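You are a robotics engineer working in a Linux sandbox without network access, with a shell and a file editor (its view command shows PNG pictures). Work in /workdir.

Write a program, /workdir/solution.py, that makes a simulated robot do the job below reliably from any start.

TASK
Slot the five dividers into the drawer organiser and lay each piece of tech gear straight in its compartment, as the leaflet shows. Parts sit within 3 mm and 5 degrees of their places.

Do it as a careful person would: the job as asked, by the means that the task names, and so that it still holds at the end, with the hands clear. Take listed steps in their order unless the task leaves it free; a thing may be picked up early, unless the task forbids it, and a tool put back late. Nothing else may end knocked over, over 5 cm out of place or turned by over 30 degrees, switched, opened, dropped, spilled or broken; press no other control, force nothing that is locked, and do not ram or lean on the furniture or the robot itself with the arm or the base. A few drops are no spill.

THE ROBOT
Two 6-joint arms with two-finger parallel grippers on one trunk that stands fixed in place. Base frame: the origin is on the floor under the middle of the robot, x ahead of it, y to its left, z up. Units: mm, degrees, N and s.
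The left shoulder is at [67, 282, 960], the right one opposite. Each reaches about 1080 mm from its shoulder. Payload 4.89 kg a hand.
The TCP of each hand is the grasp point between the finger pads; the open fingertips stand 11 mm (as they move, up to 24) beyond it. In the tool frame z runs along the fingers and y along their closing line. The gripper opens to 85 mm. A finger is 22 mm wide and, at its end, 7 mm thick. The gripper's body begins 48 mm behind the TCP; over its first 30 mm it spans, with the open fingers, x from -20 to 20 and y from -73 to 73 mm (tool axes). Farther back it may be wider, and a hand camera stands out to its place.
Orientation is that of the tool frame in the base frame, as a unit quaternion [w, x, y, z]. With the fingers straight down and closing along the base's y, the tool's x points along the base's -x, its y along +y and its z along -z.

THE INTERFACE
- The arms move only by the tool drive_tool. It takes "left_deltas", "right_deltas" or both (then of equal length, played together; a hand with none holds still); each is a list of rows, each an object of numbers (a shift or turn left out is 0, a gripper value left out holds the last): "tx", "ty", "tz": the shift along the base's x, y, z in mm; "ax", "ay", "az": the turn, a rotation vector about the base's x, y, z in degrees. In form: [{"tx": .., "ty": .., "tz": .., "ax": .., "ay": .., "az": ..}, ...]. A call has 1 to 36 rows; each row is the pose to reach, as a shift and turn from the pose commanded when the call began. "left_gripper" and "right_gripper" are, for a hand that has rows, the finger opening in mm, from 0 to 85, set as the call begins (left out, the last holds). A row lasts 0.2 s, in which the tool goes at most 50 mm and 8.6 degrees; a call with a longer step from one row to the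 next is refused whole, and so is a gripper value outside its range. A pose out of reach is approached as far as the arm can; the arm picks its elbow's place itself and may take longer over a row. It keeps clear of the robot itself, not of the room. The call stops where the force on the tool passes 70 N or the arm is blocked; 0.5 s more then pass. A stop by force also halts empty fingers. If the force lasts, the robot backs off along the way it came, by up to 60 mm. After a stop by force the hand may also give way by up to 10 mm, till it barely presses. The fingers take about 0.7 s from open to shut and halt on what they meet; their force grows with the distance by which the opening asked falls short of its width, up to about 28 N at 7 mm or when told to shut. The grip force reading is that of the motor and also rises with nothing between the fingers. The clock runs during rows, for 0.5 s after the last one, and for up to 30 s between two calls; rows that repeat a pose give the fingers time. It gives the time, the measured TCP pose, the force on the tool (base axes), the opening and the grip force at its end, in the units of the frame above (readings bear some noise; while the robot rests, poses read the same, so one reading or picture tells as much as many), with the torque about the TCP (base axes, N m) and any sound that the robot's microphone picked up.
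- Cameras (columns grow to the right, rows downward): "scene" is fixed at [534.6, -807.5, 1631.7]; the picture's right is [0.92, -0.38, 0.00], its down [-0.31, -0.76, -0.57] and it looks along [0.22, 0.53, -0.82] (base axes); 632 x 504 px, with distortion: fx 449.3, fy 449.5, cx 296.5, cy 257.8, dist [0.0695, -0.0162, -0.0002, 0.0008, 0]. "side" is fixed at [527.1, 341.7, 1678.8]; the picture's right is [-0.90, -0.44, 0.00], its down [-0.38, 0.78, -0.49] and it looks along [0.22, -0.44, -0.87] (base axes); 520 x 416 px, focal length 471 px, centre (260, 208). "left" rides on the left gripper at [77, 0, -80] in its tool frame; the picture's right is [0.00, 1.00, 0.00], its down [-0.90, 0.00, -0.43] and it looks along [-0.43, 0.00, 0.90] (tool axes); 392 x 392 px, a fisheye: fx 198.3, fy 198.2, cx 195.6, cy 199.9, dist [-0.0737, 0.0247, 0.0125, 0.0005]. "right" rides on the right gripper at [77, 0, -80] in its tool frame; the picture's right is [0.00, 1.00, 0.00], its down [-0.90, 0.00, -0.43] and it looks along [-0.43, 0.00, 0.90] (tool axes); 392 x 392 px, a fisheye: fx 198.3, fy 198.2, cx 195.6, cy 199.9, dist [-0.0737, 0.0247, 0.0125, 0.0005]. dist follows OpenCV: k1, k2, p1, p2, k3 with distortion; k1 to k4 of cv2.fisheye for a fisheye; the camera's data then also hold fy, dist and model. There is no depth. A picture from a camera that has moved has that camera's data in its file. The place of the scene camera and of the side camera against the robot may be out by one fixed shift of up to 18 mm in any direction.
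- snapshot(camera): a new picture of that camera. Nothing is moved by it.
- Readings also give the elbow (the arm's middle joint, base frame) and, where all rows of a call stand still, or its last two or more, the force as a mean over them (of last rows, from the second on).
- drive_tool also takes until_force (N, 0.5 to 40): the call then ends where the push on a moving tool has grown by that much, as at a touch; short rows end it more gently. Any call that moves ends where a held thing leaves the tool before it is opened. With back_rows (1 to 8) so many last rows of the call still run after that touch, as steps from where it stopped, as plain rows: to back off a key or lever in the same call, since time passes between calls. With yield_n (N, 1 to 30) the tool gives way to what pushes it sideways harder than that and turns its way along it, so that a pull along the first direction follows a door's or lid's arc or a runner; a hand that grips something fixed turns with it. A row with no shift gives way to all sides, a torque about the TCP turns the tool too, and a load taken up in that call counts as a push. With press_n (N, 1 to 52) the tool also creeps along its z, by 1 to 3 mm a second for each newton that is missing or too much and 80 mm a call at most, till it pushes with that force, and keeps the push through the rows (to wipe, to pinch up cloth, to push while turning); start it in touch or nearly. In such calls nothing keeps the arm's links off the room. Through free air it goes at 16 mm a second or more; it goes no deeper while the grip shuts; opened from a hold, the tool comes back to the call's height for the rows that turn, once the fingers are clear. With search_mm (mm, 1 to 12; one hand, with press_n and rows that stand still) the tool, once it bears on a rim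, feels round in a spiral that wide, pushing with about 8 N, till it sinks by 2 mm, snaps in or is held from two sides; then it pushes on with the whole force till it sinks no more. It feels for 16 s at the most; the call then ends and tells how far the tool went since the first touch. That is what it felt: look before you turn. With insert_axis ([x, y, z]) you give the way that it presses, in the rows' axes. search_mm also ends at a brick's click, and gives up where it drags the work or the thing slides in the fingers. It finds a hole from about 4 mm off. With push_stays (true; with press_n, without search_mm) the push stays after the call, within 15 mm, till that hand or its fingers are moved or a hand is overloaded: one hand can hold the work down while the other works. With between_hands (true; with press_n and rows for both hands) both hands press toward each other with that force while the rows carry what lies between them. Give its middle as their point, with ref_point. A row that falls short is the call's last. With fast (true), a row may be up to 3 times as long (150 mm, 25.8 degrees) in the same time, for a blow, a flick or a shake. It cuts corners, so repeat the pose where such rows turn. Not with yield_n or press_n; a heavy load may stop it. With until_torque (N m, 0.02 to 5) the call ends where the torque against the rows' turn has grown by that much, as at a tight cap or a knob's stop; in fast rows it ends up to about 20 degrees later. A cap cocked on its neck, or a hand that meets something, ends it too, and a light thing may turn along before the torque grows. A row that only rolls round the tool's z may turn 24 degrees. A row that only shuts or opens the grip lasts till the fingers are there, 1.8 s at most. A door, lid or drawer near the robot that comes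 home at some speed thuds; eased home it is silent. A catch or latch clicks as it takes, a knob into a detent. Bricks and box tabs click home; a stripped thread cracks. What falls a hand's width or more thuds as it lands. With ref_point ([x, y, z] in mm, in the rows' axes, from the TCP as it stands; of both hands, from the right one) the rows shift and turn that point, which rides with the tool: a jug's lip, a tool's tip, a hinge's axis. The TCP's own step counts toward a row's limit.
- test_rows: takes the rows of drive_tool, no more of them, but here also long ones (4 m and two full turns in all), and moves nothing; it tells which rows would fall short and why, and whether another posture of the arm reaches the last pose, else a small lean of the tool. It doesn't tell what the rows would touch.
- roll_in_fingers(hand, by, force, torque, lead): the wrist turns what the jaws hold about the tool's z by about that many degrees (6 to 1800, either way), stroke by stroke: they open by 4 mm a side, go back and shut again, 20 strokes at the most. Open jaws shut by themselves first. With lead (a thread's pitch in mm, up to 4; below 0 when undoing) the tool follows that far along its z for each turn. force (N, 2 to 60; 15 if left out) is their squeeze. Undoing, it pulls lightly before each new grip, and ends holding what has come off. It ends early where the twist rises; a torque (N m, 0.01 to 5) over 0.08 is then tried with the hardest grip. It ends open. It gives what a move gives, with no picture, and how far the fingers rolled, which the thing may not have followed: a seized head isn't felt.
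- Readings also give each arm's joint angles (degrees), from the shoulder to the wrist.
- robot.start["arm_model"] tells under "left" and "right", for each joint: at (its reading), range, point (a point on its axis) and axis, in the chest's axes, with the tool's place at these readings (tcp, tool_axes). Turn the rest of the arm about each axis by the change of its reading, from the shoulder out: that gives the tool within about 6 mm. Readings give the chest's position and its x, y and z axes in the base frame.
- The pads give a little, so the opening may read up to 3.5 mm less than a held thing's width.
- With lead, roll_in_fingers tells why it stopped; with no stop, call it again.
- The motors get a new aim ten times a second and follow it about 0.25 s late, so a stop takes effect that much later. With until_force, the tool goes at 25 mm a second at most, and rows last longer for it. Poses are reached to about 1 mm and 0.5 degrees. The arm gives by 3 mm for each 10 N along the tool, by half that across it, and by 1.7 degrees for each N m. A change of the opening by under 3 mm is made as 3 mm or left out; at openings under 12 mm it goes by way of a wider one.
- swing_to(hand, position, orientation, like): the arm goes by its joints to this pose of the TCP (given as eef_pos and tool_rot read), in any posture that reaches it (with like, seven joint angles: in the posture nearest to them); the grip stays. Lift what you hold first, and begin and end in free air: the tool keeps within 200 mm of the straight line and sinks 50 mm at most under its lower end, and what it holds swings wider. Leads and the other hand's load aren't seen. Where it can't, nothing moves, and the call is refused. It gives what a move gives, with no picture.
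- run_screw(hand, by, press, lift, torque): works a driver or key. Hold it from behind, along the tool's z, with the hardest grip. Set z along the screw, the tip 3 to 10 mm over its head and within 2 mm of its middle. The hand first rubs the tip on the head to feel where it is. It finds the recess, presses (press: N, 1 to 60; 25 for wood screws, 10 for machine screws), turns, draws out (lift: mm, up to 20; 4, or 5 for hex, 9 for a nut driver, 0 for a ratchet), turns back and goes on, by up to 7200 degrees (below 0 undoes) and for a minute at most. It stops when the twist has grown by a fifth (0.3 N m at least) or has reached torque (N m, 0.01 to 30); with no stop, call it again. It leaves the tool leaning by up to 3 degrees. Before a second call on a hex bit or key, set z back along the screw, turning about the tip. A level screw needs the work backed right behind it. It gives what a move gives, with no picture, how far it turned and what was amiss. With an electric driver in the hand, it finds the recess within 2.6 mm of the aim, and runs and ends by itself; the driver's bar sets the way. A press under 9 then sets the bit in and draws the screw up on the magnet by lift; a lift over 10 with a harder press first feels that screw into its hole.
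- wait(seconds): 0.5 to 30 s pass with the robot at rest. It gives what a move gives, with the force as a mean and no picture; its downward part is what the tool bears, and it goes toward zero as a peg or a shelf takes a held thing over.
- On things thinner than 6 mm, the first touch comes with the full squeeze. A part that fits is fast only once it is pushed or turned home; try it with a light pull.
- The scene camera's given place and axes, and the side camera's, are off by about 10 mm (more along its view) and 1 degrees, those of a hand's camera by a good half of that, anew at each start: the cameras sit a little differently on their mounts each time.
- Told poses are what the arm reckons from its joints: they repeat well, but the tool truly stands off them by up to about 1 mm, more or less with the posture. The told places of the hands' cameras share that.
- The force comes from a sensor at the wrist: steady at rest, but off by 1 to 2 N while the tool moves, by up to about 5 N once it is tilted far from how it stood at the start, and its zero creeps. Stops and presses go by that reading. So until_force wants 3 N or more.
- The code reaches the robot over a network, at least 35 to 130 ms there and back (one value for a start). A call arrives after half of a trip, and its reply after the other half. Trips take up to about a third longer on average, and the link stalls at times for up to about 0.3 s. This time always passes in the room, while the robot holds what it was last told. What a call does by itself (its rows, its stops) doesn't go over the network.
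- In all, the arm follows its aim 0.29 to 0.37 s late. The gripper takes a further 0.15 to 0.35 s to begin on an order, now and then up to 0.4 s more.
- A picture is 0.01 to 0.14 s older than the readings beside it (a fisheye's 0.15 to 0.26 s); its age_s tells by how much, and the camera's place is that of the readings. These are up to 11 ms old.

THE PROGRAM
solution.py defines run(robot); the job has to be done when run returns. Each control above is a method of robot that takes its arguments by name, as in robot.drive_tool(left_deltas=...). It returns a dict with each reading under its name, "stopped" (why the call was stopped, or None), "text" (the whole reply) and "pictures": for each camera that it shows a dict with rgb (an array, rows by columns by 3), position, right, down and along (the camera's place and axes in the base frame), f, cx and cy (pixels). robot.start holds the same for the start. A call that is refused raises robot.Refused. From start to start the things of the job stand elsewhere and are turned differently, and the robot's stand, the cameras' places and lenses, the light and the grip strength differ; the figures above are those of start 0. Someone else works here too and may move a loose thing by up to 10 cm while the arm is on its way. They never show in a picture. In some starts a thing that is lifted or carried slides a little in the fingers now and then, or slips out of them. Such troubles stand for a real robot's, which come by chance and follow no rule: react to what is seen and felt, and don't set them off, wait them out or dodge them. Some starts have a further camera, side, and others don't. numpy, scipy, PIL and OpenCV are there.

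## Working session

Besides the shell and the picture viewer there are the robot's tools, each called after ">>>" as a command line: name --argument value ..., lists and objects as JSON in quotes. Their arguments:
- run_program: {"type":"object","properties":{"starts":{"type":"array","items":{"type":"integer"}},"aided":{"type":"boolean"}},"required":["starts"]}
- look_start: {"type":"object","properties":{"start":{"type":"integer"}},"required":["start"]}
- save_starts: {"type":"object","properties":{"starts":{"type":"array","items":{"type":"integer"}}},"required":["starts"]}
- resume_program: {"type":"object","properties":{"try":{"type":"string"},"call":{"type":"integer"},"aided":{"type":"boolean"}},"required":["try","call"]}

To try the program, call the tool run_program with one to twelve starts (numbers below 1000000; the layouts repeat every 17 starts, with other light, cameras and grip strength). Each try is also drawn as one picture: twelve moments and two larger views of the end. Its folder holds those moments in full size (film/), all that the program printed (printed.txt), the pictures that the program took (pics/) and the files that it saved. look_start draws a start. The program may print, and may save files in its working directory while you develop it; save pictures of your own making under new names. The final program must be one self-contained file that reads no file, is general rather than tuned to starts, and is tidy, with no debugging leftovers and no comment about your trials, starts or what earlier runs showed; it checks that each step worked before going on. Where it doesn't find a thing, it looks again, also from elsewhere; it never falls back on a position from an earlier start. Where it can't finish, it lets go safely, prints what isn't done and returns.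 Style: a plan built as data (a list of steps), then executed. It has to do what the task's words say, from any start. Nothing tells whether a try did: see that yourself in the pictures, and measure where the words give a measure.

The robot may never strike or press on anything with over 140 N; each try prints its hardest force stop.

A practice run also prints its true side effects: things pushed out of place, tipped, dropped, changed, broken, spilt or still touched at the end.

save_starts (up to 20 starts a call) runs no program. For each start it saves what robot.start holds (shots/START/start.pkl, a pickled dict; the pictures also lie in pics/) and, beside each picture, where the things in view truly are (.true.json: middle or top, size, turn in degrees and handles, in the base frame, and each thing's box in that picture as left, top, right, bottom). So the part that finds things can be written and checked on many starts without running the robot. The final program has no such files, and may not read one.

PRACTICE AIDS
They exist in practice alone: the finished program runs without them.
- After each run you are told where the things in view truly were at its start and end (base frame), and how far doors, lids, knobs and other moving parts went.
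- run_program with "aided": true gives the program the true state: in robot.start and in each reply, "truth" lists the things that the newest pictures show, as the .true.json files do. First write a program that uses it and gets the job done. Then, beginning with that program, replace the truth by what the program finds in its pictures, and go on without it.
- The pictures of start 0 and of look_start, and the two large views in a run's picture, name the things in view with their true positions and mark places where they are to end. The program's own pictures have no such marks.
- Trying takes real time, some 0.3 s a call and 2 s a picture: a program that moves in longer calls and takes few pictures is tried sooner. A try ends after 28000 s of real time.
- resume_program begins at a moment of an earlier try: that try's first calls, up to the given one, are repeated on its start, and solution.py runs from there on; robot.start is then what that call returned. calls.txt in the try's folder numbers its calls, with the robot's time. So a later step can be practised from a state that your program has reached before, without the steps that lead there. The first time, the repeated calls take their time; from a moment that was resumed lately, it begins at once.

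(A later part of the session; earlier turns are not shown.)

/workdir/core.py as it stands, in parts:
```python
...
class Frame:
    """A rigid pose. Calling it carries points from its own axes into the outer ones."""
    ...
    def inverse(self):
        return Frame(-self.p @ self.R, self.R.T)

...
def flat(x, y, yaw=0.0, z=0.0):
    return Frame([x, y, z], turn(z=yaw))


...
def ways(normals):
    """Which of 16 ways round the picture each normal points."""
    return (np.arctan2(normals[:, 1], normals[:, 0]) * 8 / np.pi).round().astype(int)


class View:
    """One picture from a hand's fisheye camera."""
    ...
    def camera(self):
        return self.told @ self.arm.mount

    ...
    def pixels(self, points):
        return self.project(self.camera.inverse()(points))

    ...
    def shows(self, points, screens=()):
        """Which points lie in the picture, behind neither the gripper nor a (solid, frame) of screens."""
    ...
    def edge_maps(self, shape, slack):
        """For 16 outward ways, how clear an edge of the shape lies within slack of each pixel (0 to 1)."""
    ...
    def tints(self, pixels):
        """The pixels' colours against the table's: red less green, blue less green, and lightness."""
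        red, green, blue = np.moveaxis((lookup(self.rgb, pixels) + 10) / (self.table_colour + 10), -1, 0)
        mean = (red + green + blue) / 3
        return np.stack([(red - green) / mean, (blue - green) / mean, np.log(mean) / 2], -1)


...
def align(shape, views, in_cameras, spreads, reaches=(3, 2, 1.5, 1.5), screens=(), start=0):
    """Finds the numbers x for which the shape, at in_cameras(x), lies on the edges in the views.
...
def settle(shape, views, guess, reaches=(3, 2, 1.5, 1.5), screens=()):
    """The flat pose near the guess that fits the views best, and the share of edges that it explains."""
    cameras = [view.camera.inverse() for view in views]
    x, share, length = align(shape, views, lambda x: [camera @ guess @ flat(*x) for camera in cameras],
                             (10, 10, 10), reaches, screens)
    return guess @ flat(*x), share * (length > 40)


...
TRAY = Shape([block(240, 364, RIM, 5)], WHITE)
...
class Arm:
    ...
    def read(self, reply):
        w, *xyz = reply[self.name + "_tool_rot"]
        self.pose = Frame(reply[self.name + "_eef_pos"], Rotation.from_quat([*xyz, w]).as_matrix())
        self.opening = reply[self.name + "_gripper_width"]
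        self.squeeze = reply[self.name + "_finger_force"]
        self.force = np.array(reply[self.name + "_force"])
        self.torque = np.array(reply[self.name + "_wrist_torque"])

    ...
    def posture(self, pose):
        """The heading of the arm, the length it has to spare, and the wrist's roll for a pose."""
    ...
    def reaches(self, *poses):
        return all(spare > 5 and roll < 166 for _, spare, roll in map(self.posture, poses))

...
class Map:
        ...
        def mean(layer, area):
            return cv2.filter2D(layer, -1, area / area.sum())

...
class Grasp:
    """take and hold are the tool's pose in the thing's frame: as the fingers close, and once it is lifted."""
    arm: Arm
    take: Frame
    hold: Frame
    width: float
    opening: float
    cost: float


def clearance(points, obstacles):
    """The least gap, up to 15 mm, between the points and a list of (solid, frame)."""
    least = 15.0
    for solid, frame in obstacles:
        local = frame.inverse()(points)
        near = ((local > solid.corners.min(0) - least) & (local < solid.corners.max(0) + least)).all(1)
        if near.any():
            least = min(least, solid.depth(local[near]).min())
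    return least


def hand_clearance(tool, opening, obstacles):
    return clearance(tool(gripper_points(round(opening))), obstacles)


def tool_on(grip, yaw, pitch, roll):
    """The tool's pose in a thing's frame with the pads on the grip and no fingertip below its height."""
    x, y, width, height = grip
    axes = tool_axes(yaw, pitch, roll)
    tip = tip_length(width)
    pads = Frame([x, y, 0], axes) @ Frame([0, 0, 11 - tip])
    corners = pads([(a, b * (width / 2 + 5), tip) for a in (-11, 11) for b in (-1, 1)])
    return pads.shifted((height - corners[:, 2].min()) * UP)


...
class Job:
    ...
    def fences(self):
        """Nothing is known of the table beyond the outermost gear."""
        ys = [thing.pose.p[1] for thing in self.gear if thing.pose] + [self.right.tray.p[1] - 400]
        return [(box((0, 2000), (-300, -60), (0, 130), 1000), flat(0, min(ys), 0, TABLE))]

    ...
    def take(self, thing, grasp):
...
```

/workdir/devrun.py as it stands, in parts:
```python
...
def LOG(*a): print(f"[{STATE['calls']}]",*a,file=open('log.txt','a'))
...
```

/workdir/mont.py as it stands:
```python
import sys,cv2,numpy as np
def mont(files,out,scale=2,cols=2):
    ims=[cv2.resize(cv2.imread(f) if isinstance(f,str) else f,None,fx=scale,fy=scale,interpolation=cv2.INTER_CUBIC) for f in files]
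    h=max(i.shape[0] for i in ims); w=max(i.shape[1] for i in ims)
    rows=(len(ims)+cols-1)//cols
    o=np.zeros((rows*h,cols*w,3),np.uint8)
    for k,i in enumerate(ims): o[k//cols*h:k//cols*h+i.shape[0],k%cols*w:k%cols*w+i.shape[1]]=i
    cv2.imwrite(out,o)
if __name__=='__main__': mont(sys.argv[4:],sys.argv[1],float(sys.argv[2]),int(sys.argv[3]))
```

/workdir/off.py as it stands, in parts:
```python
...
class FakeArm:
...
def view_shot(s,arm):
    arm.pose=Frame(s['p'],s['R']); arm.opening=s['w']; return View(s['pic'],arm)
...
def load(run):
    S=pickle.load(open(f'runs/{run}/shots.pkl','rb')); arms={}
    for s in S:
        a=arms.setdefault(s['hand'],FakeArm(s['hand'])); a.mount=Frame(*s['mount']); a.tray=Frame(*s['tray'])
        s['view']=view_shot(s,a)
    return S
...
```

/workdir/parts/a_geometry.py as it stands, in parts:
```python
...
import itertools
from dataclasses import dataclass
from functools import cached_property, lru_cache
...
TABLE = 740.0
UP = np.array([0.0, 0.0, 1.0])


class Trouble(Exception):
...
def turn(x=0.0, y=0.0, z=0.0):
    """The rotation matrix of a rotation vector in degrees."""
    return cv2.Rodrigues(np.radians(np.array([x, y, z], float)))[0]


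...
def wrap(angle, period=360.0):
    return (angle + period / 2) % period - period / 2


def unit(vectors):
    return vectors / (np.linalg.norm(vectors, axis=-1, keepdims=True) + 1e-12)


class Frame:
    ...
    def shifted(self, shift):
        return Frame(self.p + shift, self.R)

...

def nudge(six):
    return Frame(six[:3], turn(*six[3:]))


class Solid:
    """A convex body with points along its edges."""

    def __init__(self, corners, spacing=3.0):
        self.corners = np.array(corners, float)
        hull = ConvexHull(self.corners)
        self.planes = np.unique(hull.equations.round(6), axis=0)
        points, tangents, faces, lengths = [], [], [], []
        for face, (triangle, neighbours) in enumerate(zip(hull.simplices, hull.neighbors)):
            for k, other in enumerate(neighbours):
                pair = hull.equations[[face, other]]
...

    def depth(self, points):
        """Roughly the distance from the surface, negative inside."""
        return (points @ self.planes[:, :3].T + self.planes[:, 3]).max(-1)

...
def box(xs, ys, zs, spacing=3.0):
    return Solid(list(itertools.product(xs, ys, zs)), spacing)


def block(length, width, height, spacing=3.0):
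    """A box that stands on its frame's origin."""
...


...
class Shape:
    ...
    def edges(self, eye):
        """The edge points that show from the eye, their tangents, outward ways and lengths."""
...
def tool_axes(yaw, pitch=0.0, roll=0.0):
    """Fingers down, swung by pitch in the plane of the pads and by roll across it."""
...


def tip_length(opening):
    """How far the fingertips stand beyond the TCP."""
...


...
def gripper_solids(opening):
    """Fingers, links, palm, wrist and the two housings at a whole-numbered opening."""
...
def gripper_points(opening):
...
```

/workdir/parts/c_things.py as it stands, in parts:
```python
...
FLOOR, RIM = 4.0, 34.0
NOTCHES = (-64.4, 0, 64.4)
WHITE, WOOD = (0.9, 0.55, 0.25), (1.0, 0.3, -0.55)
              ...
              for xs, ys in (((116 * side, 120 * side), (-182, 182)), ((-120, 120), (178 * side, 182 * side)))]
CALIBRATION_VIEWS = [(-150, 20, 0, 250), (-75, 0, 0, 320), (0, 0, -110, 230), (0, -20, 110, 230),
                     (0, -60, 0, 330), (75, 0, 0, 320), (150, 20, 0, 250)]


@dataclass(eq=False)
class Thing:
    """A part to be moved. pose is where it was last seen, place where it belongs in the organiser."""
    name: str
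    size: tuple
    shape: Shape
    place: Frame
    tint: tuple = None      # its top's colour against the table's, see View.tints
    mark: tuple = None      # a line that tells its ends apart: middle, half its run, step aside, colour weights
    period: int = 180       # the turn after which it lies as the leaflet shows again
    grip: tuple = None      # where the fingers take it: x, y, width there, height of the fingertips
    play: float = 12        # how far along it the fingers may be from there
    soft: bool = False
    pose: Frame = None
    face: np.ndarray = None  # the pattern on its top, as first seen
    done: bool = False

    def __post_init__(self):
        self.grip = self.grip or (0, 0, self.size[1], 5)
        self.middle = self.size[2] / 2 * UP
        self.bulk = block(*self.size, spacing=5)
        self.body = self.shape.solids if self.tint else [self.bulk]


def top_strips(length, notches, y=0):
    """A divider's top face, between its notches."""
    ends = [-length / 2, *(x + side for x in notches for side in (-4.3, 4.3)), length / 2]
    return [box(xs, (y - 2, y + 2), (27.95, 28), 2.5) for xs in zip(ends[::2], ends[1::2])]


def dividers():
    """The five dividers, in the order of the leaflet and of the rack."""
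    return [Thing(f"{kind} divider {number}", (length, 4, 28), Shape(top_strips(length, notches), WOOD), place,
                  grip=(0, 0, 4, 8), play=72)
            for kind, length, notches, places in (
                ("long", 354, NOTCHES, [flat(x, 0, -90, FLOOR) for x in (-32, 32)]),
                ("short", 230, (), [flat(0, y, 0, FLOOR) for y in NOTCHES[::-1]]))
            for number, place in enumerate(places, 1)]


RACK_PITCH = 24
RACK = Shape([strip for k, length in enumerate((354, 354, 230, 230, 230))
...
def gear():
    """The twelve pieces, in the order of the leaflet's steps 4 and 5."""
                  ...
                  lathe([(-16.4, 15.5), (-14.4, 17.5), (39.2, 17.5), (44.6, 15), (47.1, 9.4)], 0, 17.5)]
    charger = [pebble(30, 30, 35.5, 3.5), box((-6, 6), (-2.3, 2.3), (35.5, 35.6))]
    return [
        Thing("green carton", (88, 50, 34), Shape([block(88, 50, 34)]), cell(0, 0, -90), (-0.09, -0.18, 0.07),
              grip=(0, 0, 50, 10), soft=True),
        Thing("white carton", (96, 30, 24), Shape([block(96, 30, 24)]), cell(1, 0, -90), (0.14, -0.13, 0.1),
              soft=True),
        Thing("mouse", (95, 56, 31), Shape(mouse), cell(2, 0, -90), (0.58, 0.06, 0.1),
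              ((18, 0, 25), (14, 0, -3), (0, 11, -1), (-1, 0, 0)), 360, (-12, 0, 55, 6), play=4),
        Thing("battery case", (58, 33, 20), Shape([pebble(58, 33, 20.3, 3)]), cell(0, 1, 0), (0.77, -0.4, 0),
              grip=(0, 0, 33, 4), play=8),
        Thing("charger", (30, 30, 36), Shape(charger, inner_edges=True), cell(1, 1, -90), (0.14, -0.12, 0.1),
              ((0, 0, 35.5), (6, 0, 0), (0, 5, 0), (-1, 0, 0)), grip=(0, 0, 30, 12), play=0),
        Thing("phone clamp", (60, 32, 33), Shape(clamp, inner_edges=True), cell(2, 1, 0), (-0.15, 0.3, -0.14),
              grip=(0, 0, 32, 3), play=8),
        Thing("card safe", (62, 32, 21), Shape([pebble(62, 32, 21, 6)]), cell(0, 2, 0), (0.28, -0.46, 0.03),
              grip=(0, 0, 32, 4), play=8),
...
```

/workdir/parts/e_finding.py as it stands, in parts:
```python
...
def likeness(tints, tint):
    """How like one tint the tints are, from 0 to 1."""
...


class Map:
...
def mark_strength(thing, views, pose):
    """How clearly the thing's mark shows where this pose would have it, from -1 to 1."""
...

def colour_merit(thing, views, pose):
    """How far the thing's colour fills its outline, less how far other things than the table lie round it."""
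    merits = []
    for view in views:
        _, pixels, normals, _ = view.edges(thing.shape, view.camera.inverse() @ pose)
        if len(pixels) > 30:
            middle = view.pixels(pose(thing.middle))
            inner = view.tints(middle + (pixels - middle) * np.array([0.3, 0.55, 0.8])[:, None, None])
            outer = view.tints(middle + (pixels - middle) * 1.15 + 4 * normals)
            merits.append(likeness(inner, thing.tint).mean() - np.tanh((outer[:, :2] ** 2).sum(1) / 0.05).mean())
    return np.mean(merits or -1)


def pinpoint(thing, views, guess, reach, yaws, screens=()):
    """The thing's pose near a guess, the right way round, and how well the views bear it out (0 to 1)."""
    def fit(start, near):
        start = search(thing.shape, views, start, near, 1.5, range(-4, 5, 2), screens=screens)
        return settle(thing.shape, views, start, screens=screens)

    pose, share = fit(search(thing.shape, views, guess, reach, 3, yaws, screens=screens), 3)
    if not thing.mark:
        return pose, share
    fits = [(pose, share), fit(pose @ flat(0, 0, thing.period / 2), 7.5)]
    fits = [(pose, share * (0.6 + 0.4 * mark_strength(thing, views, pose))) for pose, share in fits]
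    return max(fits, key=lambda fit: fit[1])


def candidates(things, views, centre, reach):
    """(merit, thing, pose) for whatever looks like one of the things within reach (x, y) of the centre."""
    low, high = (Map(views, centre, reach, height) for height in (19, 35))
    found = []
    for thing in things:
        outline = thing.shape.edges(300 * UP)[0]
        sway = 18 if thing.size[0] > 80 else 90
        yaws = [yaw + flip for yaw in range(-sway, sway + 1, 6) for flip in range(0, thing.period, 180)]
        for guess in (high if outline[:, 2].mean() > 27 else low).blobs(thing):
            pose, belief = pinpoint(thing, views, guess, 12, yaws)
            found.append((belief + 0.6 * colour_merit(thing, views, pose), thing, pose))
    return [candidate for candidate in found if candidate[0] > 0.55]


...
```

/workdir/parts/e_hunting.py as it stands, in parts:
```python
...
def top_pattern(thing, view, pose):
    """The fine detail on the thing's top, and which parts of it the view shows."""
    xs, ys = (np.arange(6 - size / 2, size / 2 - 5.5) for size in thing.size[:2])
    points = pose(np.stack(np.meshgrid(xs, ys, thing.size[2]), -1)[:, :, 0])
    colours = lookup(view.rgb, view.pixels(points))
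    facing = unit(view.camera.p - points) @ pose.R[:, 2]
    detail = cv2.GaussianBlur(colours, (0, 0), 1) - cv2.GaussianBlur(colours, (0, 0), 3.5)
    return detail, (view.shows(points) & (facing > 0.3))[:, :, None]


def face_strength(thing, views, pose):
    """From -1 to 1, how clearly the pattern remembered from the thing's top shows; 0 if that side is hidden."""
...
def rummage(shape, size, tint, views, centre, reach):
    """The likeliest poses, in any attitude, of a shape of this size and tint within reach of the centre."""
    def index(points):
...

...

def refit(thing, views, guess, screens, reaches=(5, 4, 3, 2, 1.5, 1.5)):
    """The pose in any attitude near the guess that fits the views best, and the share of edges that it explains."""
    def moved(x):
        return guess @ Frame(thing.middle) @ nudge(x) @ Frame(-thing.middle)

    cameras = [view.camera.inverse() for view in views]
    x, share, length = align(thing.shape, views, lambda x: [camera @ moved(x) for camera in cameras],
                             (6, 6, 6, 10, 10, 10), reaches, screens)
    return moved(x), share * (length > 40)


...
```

```bash
cd /workdir && cut -c1-200 runs/017_start7/log.txt
```

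```text
[21] right [-1.35  0.41  5.71] [ 0.12 -0.01 -0.03] [ 712.24 -185.76  739.8 ] -0.57 0.9106791454251705
[28] rack [ 868.7 -219.1  743.8] -93.28 0.8545764871979684
[28] leaflet [1001.4 -161.3  739.8] 0.05 0.9048410690849299
[34] survey ['microphone', 'tripod', 'mouse', 'battery case', 'earbud case', 'action camera', 'white carton', 'charger']
[34] battery case right cost 0.1 open 47.0 [28.  0. -0.  0.] [ 0.   0.  27.1]
[38]   sight [-1.   1.8  0. ] 0.9 0.92
[42]   closed 33.1 37.9 [-0.3  0.2  0.3] [-0.01 -0.05  0.03]
[43]   held [-0.5  0.6  1.6 -0.1  1.7 -0.1] 1.0 181 truth [-0.4 -0.1 -0.1] 0 [58.0, 33.0, 20.0]
[46]   held [ 2.7  0.4 -0.4 -1.1 -7.5  0.3] 0.89 185 truth [-0.6 -0.3 -0.6] 1 [58.0, 33.0, 20.0]
[48]   down True [-0.3  0.6  0.3] 32.7
[55]   check [0.3 0.5 0. ] 0.6 0.83 truth [-0.6  0.5  0.2] 1 [58.0, 33.0, 20.0]
[63] battery case 3 0 (0, 6, 0) hit True 0.1 [-0.5 -0.1  2.8] [-1.2 -1.5  3.1] moved [0. 0. 0.] [0. 0.]
[70] battery case 8 0 (0, -6, 0) hit True 0.1 [-2.5 -0.5  8.5] [-2.5  4.1  8.5] moved [-0. -1.  0.] [0. 0.]
[77] battery case 6 18 (5, 0, 0) hit True 0.8 [-0.2 -2.   6.4] [-3.8 -1.3  6.1] moved [0. 0. 0.] [0. 0.]
[84] battery case 6 18 (0, 0, 10) hit True 0.5 [-1.6 -0.4  5.9] [0.  2.1 5.7] moved [0. 0. 0.] [0. 0.]
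[84] mouse right cost 1.0 open 69.0 [-23.   0.  -0.   0.] [-12.    0.   25.9]
[88]   sight [-1.1  0.3  0. ] 1.1 0.72
[92]   closed 54.7 36.5 [0.1 0.3 0.1] [-0.02  0.01  0.05]
[93]   held [-0.7  0.8 -4.3 -0.6  2.3  0.9] 0.81 269 truth [ 0.1 -0.   2.9] -1 [95.0, 56.0, 31.0]
[96]   held [-0.   1.1 -4.8 -0.4  3.8  0.7] 0.79 269 truth [ 1.4 -0.2  3. ] -1 [95.0, 56.0, 31.0]
[98]   down True [-0.1 -0.6 -3. ] 54.7
[105]   check [ 0.9 -1.3  0. ] -1.2 0.63 truth [ 2.  -1.4 -0.3] -0 [95.0, 56.0, 31.0]
[112] mouse 3 0 (0, 6, 0) hit True -1.3 [-0.6 -0.2  2.5] [-1.3 -0.1  3. ] moved [0. 0. 0.] [0. 0.]
[119] mouse 8 0 (0, -6, 0) hit True -1.5 [-1.5 -0.6  7.1] [4.1 0.  8.8] moved [0. 0. 0.] [0. 0.]
[126] mouse 6 18 (5, 0, 0) hit True 0.3 [-1.4 -0.5  6.5] [-1.1  0.6  4.5] moved [0. 0. 0.] [0. 0.]
[133] mouse 6 18 (0, 0, 10) hit True 0.4 [-0.4 -0.4  4.4] [ 2.  -0.2  5.9] moved [0. 0. 0.] [0. 0.]
[133] tripod right cost 0.3 open 40.0 [-96.   0.  -0.   0.] [ 6.   0.  26.2]
[137]   sight [-0.5  0.5  0. ] -0.5 0.84
[141]   closed 25.8 38.7 [1.2 0.  2.9] [ 0.05 -0.06  0.04]
[142]   held [-0.5  0.8 -0.4 -0.7  0.3 -0.2] 0.88 241 truth [0.4 0.2 1.9] 0 [92.0, 26.0, 26.0]
[145]   held [-0.7  0.7 -0.7 -0.8  0.8  0.2] 0.88 239 truth [ 0.7 -0.2  1.4] 0 [92.0, 26.0, 26.0]
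[147]   down True [-0.8 -0.2 -1.7] 25.8
[154]   check [ 0.2 -0.4  0. ] 1.0 0.73 truth [ 1.3 -1.   0.2] 1 [92.0, 26.0, 26.0]
[161] tripod 3 0 (0, 6, 0) hit True 0.0 [-0.4  0.1  2.9] [-2.2 -0.3  3.5] moved [0. 0. 0.] [0. 0.]
[168] tripod 8 0 (0, -6, 0) hit True 0.0 [-1.8 -0.1  6.9] [3.6 0.9 6.5] moved [0. 0. 0.] [0. 0.]
[175] tripod 6 18 (5, 0, 0) hit True 0.5 [-1.8  0.4  6.6] [0.  3.7 6.1] moved [0. 0. 0.] [0. 0.]
[182] tripod 6 18 (0, 0, 10) hit True 0.6 [-2.  -0.5  6.6] [1.3 0.5 6.1] moved [0. 0. 0.] [0. 0.]
```

```bash
cd /workdir
grep -n "^\[2[0-6][0-9]\]" runs/015_start6/log.txt | cut -c1-200; python - <<'E'
import pickle
last=None
for r in ('015_start6',):
  for s in pickle.load(open(f'/workdir/runs/{r}/shots.pkl','rb')):
    t=[t for t in s['truth'] or [] if 'organiser' in t['name']]
    if t:
        c=(t[0]['centre'],t[0]['yaw'])
        if c!=last: print(s['call'],s['tag'],c,s['p'].round())
        last=c
E
sed -n '226,240p' runs/015_start6/calls.txt | cut -c1-200
```

```text
56:[203]   sight [-0.2 -0.3  0. ] 0.1 0.99
57:[207]   closed 29.7 11.1 [-0.1  0.   0.3] [0.02 0.   0.  ]
58:[208]   held [-0.7 -0.2  0.4 -0.1 -0.5 -0.1] 0.98 339 truth [0.7 0.1 0.4] -0 [96.0, 30.0, 24.0]
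59:[210]   CHAOS drop at 3 of 9
60:[211]   SETBACK it slipped out of the fingers
61:[211]   lost at [756.5  44.2 824. ] 52.1 52.0
62:[224]   landed {'name': 'white watch strap carton', 'centre': [795.0, 115.0, 752.0], 'size': [96.0, 30.0, 24.0], 'yaw': 133.0, 'tilt': 180, 'foot_top_z': [740.0, 764.0]}
63:[224] mouse right cost 1.0 open 69.0 [ 6.  0. -0.  0.] [-12.    0.   25.9]
64:[229]   sight [-0.1 -0.9  0. ] 2.3 0.79
65:[233]   closed 53.2 23.7 [0.3 0.7 0.1] [-0.09  0.07  0.  ]
66:[234]   held [-0.5  0.4 -0.1  0.1  0.9  2.8] 0.53 262 truth [ 1.  -0.  -0.1] -1 [95.0, 56.0, 31.0]
67:[236]   CHAOS drop at 8 of 15
68:[237]   SETBACK it slipped out of the fingers
69:[237]   lost at [ 653.4 -221.8  821.4] 77.7 77.0
70:[250]   landed {'name': 'pink travel mouse', 'centre': [669.0, -295.0, 779.0], 'size': [95.0, 56.0, 31.0], 'yaw': -69.0, 'tilt': 38, 'foot_top_z': [737.0, 821.0]}
71:[250] battery case right cost 0.9 open 47.0 [-65.   0.  -0.   0.] [ 0.   0.  27.1]
72:[254]   sight [-0.2 -0.3  0. ] 0.2 0.98
73:[258]   closed 32.9 21.1 [-0.3  0.5  0.4] [-0.07  0.01  0.  ]
74:[259]   held [-0.6 -0.5 -0.6  0.5  0.9  0.4] 0.98 167 truth [-1.7  0.5  0.6] 0 [58.0, 33.0, 20.0]
75:[261]   CHAOS drop at 11 of 11
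76:[262]   SETBACK it slipped out of the fingers
77:[262]   lost at [ 795.3 -187.2  823. ] 55.3 55.0
3  ([721.0, -220.0, 757.0], -90.0) [ 757. -160.  980.]
238 lost mouse ([729.0, -173.0, 757.0], -95.0) [ 653. -222.  821.]
226 495.1 s drive_tool
227 495.2 s snapshot
228 497.7 s drive_tool
229 497.8 s snapshot
230 500.0 s drive_tool
231 504.1 s drive_tool
232 505.4 s drive_tool
233 507.8 s drive_tool
234 507.9 s snapshot
235 509.6 s drive_tool
236 513.1 s drive_tool
237 515.3 s drive_tool
238 515.4 s snapshot
239 516.9 s drive_tool
240 520.8 s drive_tool
```

```bash
cd /workdir && cat > t18.py <<'E'
from off import *
G={t.name:t for t in gear()+dividers()}
for r in ('014_start1','015_start2','015_start4','015_start6','017_start7'):
    if r[:3]=='017': continue
    S=pickle.load(open(f'runs/{r}/shots.pkl','rb')); out=[]; chk=[]
    def V(s):
        a=FakeArm(s['hand']); a.mount=Frame(*s['mount']); a.tray=Frame(*s['tray']); return view_shot(s,a)
    for k,s in enumerate(S):
        if s['tag'].startswith('over'):
            th=G[s['tag'][5:]]; v=V(s); scr=[(th.bulk,v.tool@Frame(*s['hold']).inverse())]
            p,sh=settle(TRAY,[v],v.arm.tray,(4,3,2,1.5),scr); d=(v.arm.tray@th.place).inverse()@p@th.place
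            out.append(f'{sh:.2f}({d.p[0]:.1f},{d.p[1]:.1f},{d.yaw:.1f})')
        if s['tag'].startswith('check') and k+1<len(S) and S[k+1]['tag']==s['tag']:
            th=G[s['tag'][6:]]; vs=[V(s),V(S[k+1])]; tr=vs[0].arm.tray; cams=[v.camera.inverse() for v in vs]
            x,sh,n=align(TRAY,vs,lambda x:[c@tr@flat(*x) for c in cams],(10,10,10,1),(4,3,2,1.5)); d=(tr@th.place).inverse()@tr@flat(*x)@th.place
            chk.append(f'{sh:.2f}({d.p[0]:.1f},{d.p[1]:.1f},{d.yaw:.1f},z{x[3]:.1f})')
        if s['tag']=='rack' and S[k-1]['tag']!='rack':
            v=V(s); rk=Frame(*[q for q in S if 'rack' in q][0]['rack']) if any('rack' in q for q in S) else None
            if rk: print('wood top',v.tints(v.pixels(rk([(x,0,28) for x in range(-150,150,7)]))).mean(0).round(2),'side',v.tints(v.pixels(rk([(x,-2,18) for x in range(-150,150,7)]))).mean(0).round(2))
    print(r,'over',' '.join(out)); print('  check',' '.join(chk))
D=pickle.load(open('drops.pkl','rb')); s=D[35][1]; a=FakeArm(); a.mount=Frame(*s['mount']); a.tray=Frame(*s['tray']); v=view_shot(s,a)
print(v.tints(v.pixels(flat(927,-242,-114,752)([(x,0,0) for x in range(-90,90,7)]))).mean(0).round(2))
E
python t18.py
```

```text
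014_start1 over 1.00(0.0,-0.6,-0.1) 1.00(0.4,-0.4,-0.0) 1.00(0.1,-0.1,-0.0) 1.00(-0.0,0.2,-0.0) 0.99(0.3,0.5,-0.0) 1.00(-0.8,-0.7,0.0) 0.97(-0.6,-0.1,-0.0) 1.00(-0.2,-1.2,-0.2) 1.00(-0.8,0.5,0.2) 1.00(-1.0,-0.5,0.1) 0.78(0.2,1.6,0.2) 0.96(-0.5,1.5,0.1) 0.86(-0.1,-0.2,0.3) 1.00(-0.6,0.4,0.2) 0.95(-0.8,-0.6,0.2) 0.93(-0.6,-0.4,0.2) 0.96(-0.4,0.3,0.2)
  check 
wood top [ 0.27 -0.32  0.06] side [ 0.26 -0.31 -0.01]
015_start2 over 1.00(0.5,-0.6,0.0) 1.00(-0.1,-0.6,-0.1) 0.99(-0.1,0.2,0.0) 1.00(0.1,0.1,0.0) 0.99(-0.1,0.8,-0.0) 1.00(-0.1,-0.1,0.0) 0.92(0.1,-0.8,0.0) 0.92(0.0,-0.6,0.0)
  check 0.98(0.1,0.1,0.1,z0.2) 0.97(-0.3,-0.1,0.1,z0.3) 0.99(0.0,-0.2,0.1,z0.1) 0.99(-0.1,0.2,0.1,z0.0) 0.99(-0.2,-0.2,0.1,z-0.2) 0.98(0.1,-0.4,0.1,z-0.0) 0.90(-0.4,0.1,0.1,z0.0) 0.89(-0.4,0.1,0.3,z0.1)
wood top [ 0.19 -0.25 -0.02] side [ 0.2  -0.24 -0.13]
015_start4 over 1.00(0.5,-0.0,-0.0) 1.00(-0.3,-0.4,-0.1) 1.00(0.2,-0.0,-0.0) 0.98(0.6,0.5,0.0) 0.99(0.6,0.2,-0.0) 1.00(0.1,0.3,-0.0) 1.00(-0.2,0.6,0.0) 1.00(0.1,0.3,0.0)
  check 0.94(-0.4,-0.1,0.1,z-0.0) 0.99(-0.2,-0.2,0.1,z-0.0) 1.00(-0.1,-0.5,0.1,z-0.1) 0.93(-0.1,0.3,0.1,z-0.0) 0.97(0.2,-0.1,0.1,z-0.1) 0.86(1.0,-0.1,-0.0,z-0.0) 0.97(-0.0,0.8,0.1,z0.2) 0.94(-0.3,-0.3,0.1,z0.1)
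wood top [ 0.14 -0.33  0.06] side [ 0.15 -0.32 -0.05]
015_start6 over 1.00(0.5,0.2,0.1) 1.00(-0.3,-0.5,-0.1) 1.00(0.1,-0.4,0.0) 0.96(0.1,0.0,0.0) 0.95(0.3,0.3,0.0)
  check 1.00(0.1,-0.2,-0.0,z-0.3) 0.99(-0.1,-0.3,0.1,z-0.2) 0.99(-0.3,-0.2,0.0,z-0.1) 0.99(0.0,-0.1,0.1,z-0.2) 0.98(0.0,-0.3,0.1,z-0.3)
[ 0.35 -0.42  0.18]
```

```bash
cd /workdir && mkdir -p old && cp -r parts old/parts_ctx2 && cp devrun.py old/ && python - <<'E'
p='parts/c_things.py'; s=open(p).read()
a=s.index('@dataclass(eq=False)\nclass Thing'); b=s.index('RACK_PITCH = 24')
s=s[:a]+'''@dataclass(eq=False)
class Thing:
    """A part to be moved. place is where it belongs in the organiser, pose where it was last seen."""
    name: str
    size: tuple
    shape: Shape
    place: Frame
    tint: tuple             # its colour against the table's, see View.tints
    mark: tuple = None      # a line that tells its ends apart: middle, half its run, step aside, colour weights
    period: int = 180       # the turn after which it lies as the leaflet shows again
    grip: tuple = None      # where the fingers take it: x, y, width there, height of the fingertips
    play: float = 12        # how far along it the fingers may be from there
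    soft: bool = False
    crest: Shape = None     # a divider's top face
    pose: Frame = None
    face: np.ndarray = None  # the pattern on its top, as first seen

    def __post_init__(self):
        self.grip = self.grip or (0, 0, self.size[1], 5)
        self.middle = self.size[2] / 2 * UP
        self.bulk = block(*self.size, spacing=5)
        self.body = [self.bulk] if self.crest else self.shape.solids
        self.skin = np.vstack([np.r_[solid.points, solid.corners] for solid in self.body])

    def lying(self, pose):
        """Its frame and size as if the face that the pose has lowest were its bottom."""
        axes = max(CUBE_TURNS, key=lambda axes: 1e6 * (pose.R @ axes)[2, 2] + self.size @ np.abs(axes[:, 0]) + np.trace(axes) / 9)
        size = self.size @ np.abs(axes)
        return Frame(self.middle - axes[:, 2] * size[2] / 2, axes), size

    @property
    def upright(self):
        return self.pose.R[2, 2] > 0.99999


def top_strips(length, notches, y=0):
    """A divider's top face, between its notches."""
    ends = [-length / 2, *(x + side for x in notches for side in (-4.3, 4.3)), length / 2]
    return [box(xs, (y - 2, y + 2), (27.95, 28), 2.5) for xs in zip(ends[::2], ends[1::2])]


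def board(length, notches, heights):
    """A divider's halves; the heights are of its plain edge, its notches' root, their throat and their mouth."""
    ends = [(-length / 2, 0), *((x, side) for x in notches for side in (-1, 1)), (length / 2, 0)]
    teeth = [[(x + side * gap, z) for x, side in pair for gap, z in zip((2.3, 2.3, 4.3), heights[1:])]
             for pair in zip(ends[::2], ends[1::2])]
    back = itertools.product((-length / 2, length / 2), heights[:2])
    return Shape([Solid([(x, y, z) for x, z in outline for y in (-2, 2)], 4) for outline in (back, *teeth)])


def dividers():
    """The five dividers, in the order of the leaflet and of the rack."""
    long = board(354, NOTCHES, (0, 14, 24, 28)), Shape(top_strips(354, NOTCHES), WOOD)
    short = board(230, (-32, 32), (28, 14, 4, 0)), Shape(top_strips(230, ()), WOOD)
    return [Thing(f"{kind} divider {number}", (length, 4, 28), shape, place, (0.24, -0.33, 0.04),
                  grip=(0, 0, 4, 8), play=72, crest=crest)
            for kind, length, (shape, crest), places in (
                ("long", 354, long, [flat(x, 0, -90, FLOOR) for x in (-32, 32)]),
                ("short", 230, short, [flat(0, y, 0, FLOOR) for y in NOTCHES[::-1]]))
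            for number, place in enumerate(places, 1)]


'''+s[b:]
s=s.replace("(-12, 0, 55, 6), play=4)","(-15, 0, 55.5, 3), play=4)")
s=s.replace('''CALIBRATION_VIEWS = [(-150, 20, 0, 250), (-75, 0, 0, 320), (0, 0, -110, 230), (0, -20, 110, 230),
                     (0, -60, 0, 330), (75, 0, 0, 320), (150, 20, 0, 250)]
''','''GROUNDS = [box((-900, 900), (-900, 900), (-99, 0), 999), block(240, 364, FLOOR, 999)]
''')
open(p,'w').write(s)
p='parts/a_geometry.py'; s=open(p).read()
s=s.replace('''UP = np.array([0.0, 0.0, 1.0])
''','''UP = np.array([0.0, 0.0, 1.0])
CUBE_TURNS = Rotation.create_group("O").as_matrix().round()
''')
s=s.replace('''def nudge(six):
    return Frame(six[:3], turn(*six[3:]))
''','''def nudge(six):
    return Frame(six[:3], turn(*six[3:]))


def about(point, motion):
    """The motion with its turn made round the point."""
    return Frame(point) @ motion @ Frame(-point)


def offset(pose, goal, period=360):
    """How far (mm) and by how much turned (degrees) a pose lies from a goal, seen from above."""
    between = goal.inverse() @ pose
    return np.hypot(*between.p[:2]), abs(wrap(between.yaw, period))
''')
s=s.replace('''@dataclass(eq=False)
class Shape:''','''def clearance(points, obstacles):
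    """The least gap, up to 15 mm, between the points and a list of (solid, frame)."""
    least = 15.0
    for solid, frame in obstacles:
        local = frame.inverse()(points)
        near = ((local > solid.corners.min(0) - least) & (local < solid.corners.max(0) + least)).all(1)
        if near.any():
            least = min(least, solid.depth(local[near]).min())
    return least


@dataclass(eq=False)
class Shape:''')
s=s.replace('from dataclasses import dataclass','from dataclasses import dataclass, replace')
s=s.rstrip('\n')+'''


def hand_clearance(tool, opening, obstacles):
    return clearance(tool(gripper_points(round(opening))), obstacles)

'''
open(p,'w').write(s)

p='parts/e_hunting.py'; s=open(p).read()
s=s.replace("np.arange(6 - size / 2, size / 2 - 5.5)","np.arange(8 - size / 2, size / 2 - 7.5)")
a=s.index('def refit(')
s=s[:a]+'''def refit(shape, views, guess, middle, screens, spreads=(6, 6, 6, 10, 10, 10)):
    """The pose in any attitude near the guess that fits the views best, and the share of edges that it explains."""
    cameras, pivot = [view.camera.inverse() for view in views], guess(middle)
    x, share, length = align(shape, views, lambda x: [camera @ about(pivot, nudge(x)) @ guess for camera in cameras],
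                             spreads, (5, 4, 3, 2, 1.5, 1.5), screens)
    return about(pivot, nudge(x)) @ guess, share * (length > 40)


def divider_guesses(divider, views, centre, reach):
    """Finds pieces of a divider and tries all of it at every shift along each."""
    piece, half = Solid(block(72, 4, 28).corners), divider.size[0] / 2
    piece.keep(np.abs(piece.tangents[:, 0]) > 0.5)
    shifts, guesses = np.arange(30 - half, half - 30, 3)[:, None] * [1, 0, 0], []
    for guess in rummage(Shape([piece]), (72, 4, 28), divider.tint, views, centre, reach):
        pose = refit(Shape([piece]), views, guess, divider.middle, (), (0.1 + 6 * (1 - np.abs(guess.R[:, 0]))).tolist() + [8] * 3)[0]
        merits = 0
        for view in views:
            points, _, normals, _ = view.edges(Shape([divider.bulk]), view.camera.inverse() @ pose)
            column, row = np.clip(view.pixels(pose(points + shifts[:, None])).round().astype(int), 0, len(view.rgb) - 1).T
            merits = merits + view.edge_maps(divider.shape, 2)[ways(normals)[:, None], row, column].sum(0)
        guesses.append(pose @ Frame(shifts[np.argmax(merits)]))
    return guesses


def best_pose(thing, views, guesses, scene):
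    """Of the poses near the guesses, turned over in every way, the one that the views bear out best, and how well."""
    def judge(guess, *spreads):
        screens = [(solid, frame) for solid, frame in scene.obstacles if clearance(guess(thing.skin[::9]), [(solid, frame)]) < 15]
        pose, share = refit(thing.shape, views, guess, thing.middle, screens, *spreads)
        gap = clearance(pose(thing.skin), scene.obstacles + scene.grounds)
        signs = [face_strength(thing, views, pose @ flat(0, 0, yaw)) for yaw in (0, 180)]
        marks = 0.15 * max(signs) + (0.15 * mark_strength(thing, views, pose) if thing.mark else 0)
        merit = share + 0.4 * colour_fill(thing, views, pose) + marks - 0.04 * np.clip(abs(gap) - 2, 0, 8)
        LOG("      ", f"{merit:.2f} share {share:.2f} fill {colour_fill(thing, views, pose):.2f} marks {marks:.2f} gap {gap:.1f}", pose(thing.middle).round(), pose.R[2].round(2), round(pose.yaw), bool(spreads), level=2)
        return merit + 0.02 * pose.R[2, 2] + 0.06 * bool(spreads), pose

    def best(fits, count):
        return sorted(fits, key=lambda fit: -fit[0])[:count]

    flips = [about(thing.middle, Frame(R=axes)) for axes in CUBE_TURNS if np.abs(thing.size @ np.abs(axes) - thing.size).max() < 8]
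    fits = best([judge(pose @ flip) for _, pose in best(map(judge, guesses), 3) for flip in flips], 4)
    fits += [judge(pose, (6, 6, 1e-4, 1e-4, 1e-4, 10)) for pose in [laid_flat(thing, pose, scene) for _, pose in fits] if pose]
    merit, pose = best(fits, 1)[0]
    return pose, merit


def laid_flat(thing, pose, scene):
    """The pose that rests squarely on the table or on the organiser's floor, if this one nearly does."""
    lying = thing.lying(pose)[0]
    rest = pose @ lying
    ground = max(frame.p[2] + solid.corners[:, 2].max() for solid, frame in scene.grounds
                 if solid.depth(frame.inverse()(rest.p) * [1, 1, 0]) < 1)
    if rest.R[2, 2] > 0.93 and abs(rest.p[2] - ground) < 4:
        return flat(*pose(thing.middle)[:2], rest.yaw, ground) @ lying.inverse()
    return None

'''
open(p,'w').write(s)

p='parts/a_geometry.py'; s=open(p).read()
s=s.replace('''    def depth(self, points):''','''    def keep(self, chosen):
        """Forgets all but the chosen edge points."""
        for name in ("points", "tangents", "faces", "lengths", "sharp"):
            setattr(self, name, getattr(self, name)[chosen])

    def depth(self, points):''')
open(p,'w').write(s)

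p='parts/e_finding.py'; s=open(p).read()
a=s.index('def colour_merit'); b=s.index('def pinpoint')
s=s[:a]+'''def colour_fill(thing, views, pose):
    """How far the thing's colour fills its outline, from 0 to 1."""
    points = pose(thing.middle + (thing.bulk.points[::3] - thing.middle) * np.array([0.3, 0.55, 0.8])[:, None, None])
    return np.mean([likeness(view.tints(view.pixels(points)), thing.tint).mean() for view in views
                    if view.shows(points[0]).mean() > 0.5] or 0)


def clutter(thing, views, pose):
    """How far other colours than the table's lie round the thing's outline, from 0 to 1."""
    shares = []
    for view in views:
        _, pixels, normals, _ = view.edges(thing.shape, view.camera.inverse() @ pose)
        if len(pixels) > 30:
            middle = view.pixels(pose(thing.middle))
            outer = view.tints(middle + (pixels - middle) * 1.15 + 4 * normals)
            shares.append(np.tanh((outer[:, :2] ** 2).sum(1) / 0.05).mean())
    return np.mean(shares or 1)


'''+s[b:]
s=s.replace("belief + 0.6 * colour_merit(thing, views, pose), thing","belief + 0.6 * (colour_fill(thing, views, pose) - clutter(thing, views, pose)), thing")
open(p,'w').write(s.rstrip('\n')+'\n\n')
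E
cat > parts/f_grasps.py <<'E'

# ---------------------------------------------------------------- choosing how to move a thing

@dataclass
class Scene:
    """Lists of (solid, frame): the hand must keep off the obstacles and grounds, and should off the fences."""
    obstacles: list
    grounds: list
    fences: list


@dataclass
class Grasp:
    """take and hold are the tool's pose in the thing's frame: as the fingers close, and once it is lifted."""
    cost: float
    take: Frame
    hold: Frame
    width: float
    arm: Arm = None
    opening: float = None


@dataclass
class Move:
    """A thing is taken by the first grasp and set down at the goal by the last; two hands pass it at the meeting."""
    cost: float
    grasps: list
    goal: Frame
    meeting: Frame = None


def tool_on(grip, yaw, pitch, roll):
    """The tool's pose in a thing's frame with the pads on the grip and no fingertip below its height."""
    x, y, width, height = grip
    tip = tip_length(width)
    pads = Frame([x, y, 0], tool_axes(yaw, pitch, roll)) @ Frame([0, 0, 11 - tip])
    corners = pads([(a, b * (width / 2 + 5), tip) for a in (-11, 11) for b in (-1, 1)])
    return pads.shifted((height - corners[:, 2].min()) * UP)


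def leaning(grips, pitches, rolls, frame=Frame()):
    """The grasps, plainest first, at a list of (cost, grip, yaw) with the tool leaning in every way."""
    return sorted((Grasp(cost + (pitch / 22) ** 2 + abs(pitch) / 40 + abs(roll) / 2.5,
                         frame @ tool_on(grip, yaw + flip, pitch, roll), frame @ tool_on(grip, yaw + flip, pitch, 0), grip[2])
                   for cost, grip, yaw in grips for flip in (0, 180) for pitch in pitches for roll in rolls),
                  key=lambda grasp: grasp.cost)


@lru_cache(maxsize=None)
def upright_grasps(thing):
    """The grasps with which the thing can be set down the right way up."""
    x, y, width, height = thing.grip
    length, _, top = thing.size
    shifts = np.linspace(-1, 1, 9 if thing.crest else 3) if thing.play else [0]
    grips = [(abs(shift) * 1.5, (x + shift * thing.play, y, width, height), 0) for shift in shifts]
    if not thing.crest:
        grips.append((2.5, (x, y, width, (height + top - 9) / 2), 0))
    if length < 70:
        grips += [(4 * (length > width) + abs(shift) / 4, (0, y + shift, length, height), 90) for shift in (0, -4, 4)]
    return leaning(grips, (-45, -30, -20, -10, 0, 10, 20, 30, 45), (-16, -12, -8, -4, 0, 4, 8, 12, 16))


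def lying_grasps(thing):
    """Grasps from above on the thing as it lies now."""
    def grip_at(axes, along, height):
        frame = lying @ Frame(R=axes)
        pad = [(along + x, 0, height + z) for x in (-9, 0, 9) for z in (1, 2, 8, 15)]
        spans = np.hstack([solid.span(frame([along, -1e4, height]), frame(pad)) for solid in thing.body])
        ys = (spans[:, spans[0] < spans[1]] - 1) * 1e4
        return (*axes[:2] @ [along, (ys.max() + ys.min()) / 2, 0], np.ptp(ys), height) if ys.size else None

    lying, size = thing.lying(thing.pose)
    heights = (-4, 0.8) if size[2] < 10 else (max(4, size[2] - 45), max(size[2] - 26, size[2] / 2 - 2))
    grips = [(abs(shift) + rank, grip_at(turn(z=yaw), shift * min(span / 3, 72), height), yaw)
             for yaw, span in ((0, size[0]), (90, size[1])) for shift in (-1, -0.5, 0, 0.5, 1)
             for rank, height in enumerate(heights)]
    return leaning([way for way in grips if way[1] and way[1][2] < 70], range(-45, 46, 15), (-12, 0, 12), lying)


def crowding(gap):
    return max(0, 5 - gap) ** 2 / 6 if gap > 0.2 else np.inf


def taking(grasp, arm, thing, scene):
    """The grasp as this arm would make it on the thing where it lies, or None."""
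    tool = thing.pose @ grasp.take
    if tool.R[2, 2] > -0.55 or not arm.reaches(tool, tool.shifted(35 * UP)) \
            or hand_clearance(tool, grasp.width, scene.grounds) < 0.2:
        return None
    obstacles = scene.obstacles + [(solid, thing.pose) for solid in thing.body]
    slant = 14 * abs(grasp.take.R[:, 1] @ grasp.hold.R[:, 2])
    cost, _, opening = min((crowding(hand_clearance(tool, opening, obstacles)), -opening, opening)
                           for opening in np.minimum(grasp.width + slant + np.array([4, 7, 10, 14]), 85))
    cost += max(0, -hand_clearance(tool, opening, scene.fences)) / 15 + arm.posture(tool)[2] / 600
    cost += 8 * max(0, tool.R[2, 2] - grasp.take.R[2, 2])
    return replace(grasp, cost=grasp.cost + cost, arm=arm, opening=opening) if cost < np.inf else None


def leaving(grasp, arm, goal, scene):
    """The cost of setting a thing down at the goal with this grasp."""
    tool = goal @ grasp.hold
    if tool.R[2, 2] > -0.55 or not arm.reaches(tool, tool.shifted(45 * UP)) \
            or hand_clearance(tool, grasp.width, scene.grounds) < 0.2:
        return np.inf
    return arm.posture(tool)[2] / 600 + crowding(hand_clearance(tool, grasp.width + 3, scene.obstacles)) / 3


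def best_carry(arm, thing, grasps, goals, scene, limit=np.inf):
    """The cheapest move of one arm to one of a list of (cost, goal), or None if none costs less than the limit."""
    best = None
    for grasp in grasps if goals else ():
        if grasp.cost + goals[0][0] >= limit:
            break
        grasp = taking(grasp, arm, thing, scene)
        for extra, goal in goals if grasp else ():
            cost = grasp.cost + extra
            if cost < limit and (cost := cost + leaving(grasp, arm, goal, scene)) < limit:
                best, limit = Move(cost, [grasp], goal), cost
    return best


def meeting_place(first, second):
    """Where a thing can be for two hands to hold it at once by these grasps, or None."""
    ahead, across = first.hold.R[:, 2] + second.hold.R[:, 2], (second.hold.R[:, 2] - first.hold.R[:, 2]) * first.arm.side
    if not -0.7 < first.hold.R[:, 2] @ second.hold.R[:, 2] < 0.3:
        return None
    for (still, opening), (moving, room) in itertools.permutations(((first.hold, first.width), (second.hold, second.width))):
        obstacles = [(solid, still) for solid in gripper_solids(round(opening))]
        if any(hand_clearance(moving @ Frame([0, 0, -back]), min(room + wider, 85), obstacles) < 5
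               for back, wider in ((0, 0), (0, 20), (30, 20))):
            return None
    for lean in (0, 20, 40, -15):
        axes = turn(y=-lean) @ np.array([np.cross(unit(ahead), unit(across)), unit(across), -unit(ahead)])
        meeting = Frame(MEETING - axes @ (first.hold.p + second.hold.p) / 2, axes)
        if all(grasp.arm.reaches(meeting @ grasp.hold) for grasp in (first, second)):
            return meeting
    return None


def best_exchange(giver, taker, thing, grasps, goals, scene, limit=np.inf):
    """The cheapest move in which one hand passes the thing to the other, or None if none costs less than the limit."""
    firsts = list(itertools.islice(filter(None, (taking(grasp, giver, thing, scene) for grasp in grasps)), 200))
    seconds = [(grasp.cost + extra + leaving(grasp, taker, goal, scene), replace(grasp, arm=taker), goal)
               for grasp in (upright_grasps(thing) if firsts else ()) if np.allclose(grasp.take.R, grasp.hold.R)
               for extra, goal in goals]
    seconds = {id(grasp.hold): (cost, grasp, goal) for cost, grasp, goal in sorted(seconds, key=lambda way: -way[0])}
    moves = [Move(first.cost + cost, [first, second], goal) for first in firsts for cost, second, goal in seconds.values()]
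    for move in sorted(moves, key=lambda move: move.cost):
        if move.cost >= limit:
            break
        move.meeting = meeting_place(*move.grasps)
        if move.meeting:
            return move
    return None


def rake_pose(arm, thing, way, shift, scene):
    """Where shut, leaning fingers bear on the thing's far top edge so as to draw it along a level way, or None."""
    frame = flat(*thing.pose(thing.middle)[:2], np.degrees(np.arctan2(way[1], way[0])))
    skin = frame.inverse()(thing.pose(thing.skin))
    far, top = skin[np.abs(skin[:, 1] - shift) < 12, 0].min(), skin[:, 2].max()
    own = [(solid, thing.pose) for solid in thing.body]
    for overhang, lean, flip in itertools.product((5, 3, 1, -1, -3), (26, 14), (1, -1)):
        tool = frame @ Frame([far - overhang, shift, top], turn(y=-lean) @ tool_axes(90 - 90 * flip))
        tool = tool @ Frame([-11 * flip, 0, -tip_length(0)])
        sinks = np.arange(0, 14, 0.5)
        sink = next((z for z in sinks if clearance(tool.shifted(-z * UP)(FINGER_ENDS), own) < 0), None)
        if sink and arm.reaches(tool, tool.shifted(30 * UP)) and hand_clearance(tool.shifted(-sink * UP), 0, scene.obstacles) > 0.6:
            return tool.shifted(-sink * UP)
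    return None

E
python - <<'E'
p='/workdir/parts/f_grasps.py'; s=open(p).read()
s=s.replace('''@dataclass
class Scene:''','''MEETING = np.array([620, 0, TABLE + 210])
FINGER_ENDS = np.array([(x, y, tip_length(0)) for x in range(-11, 12) for y in (-7, 0, 7)])


@dataclass
class Scene:''')
open(p,'w').write(s)
E
```

```text
(no output)
```

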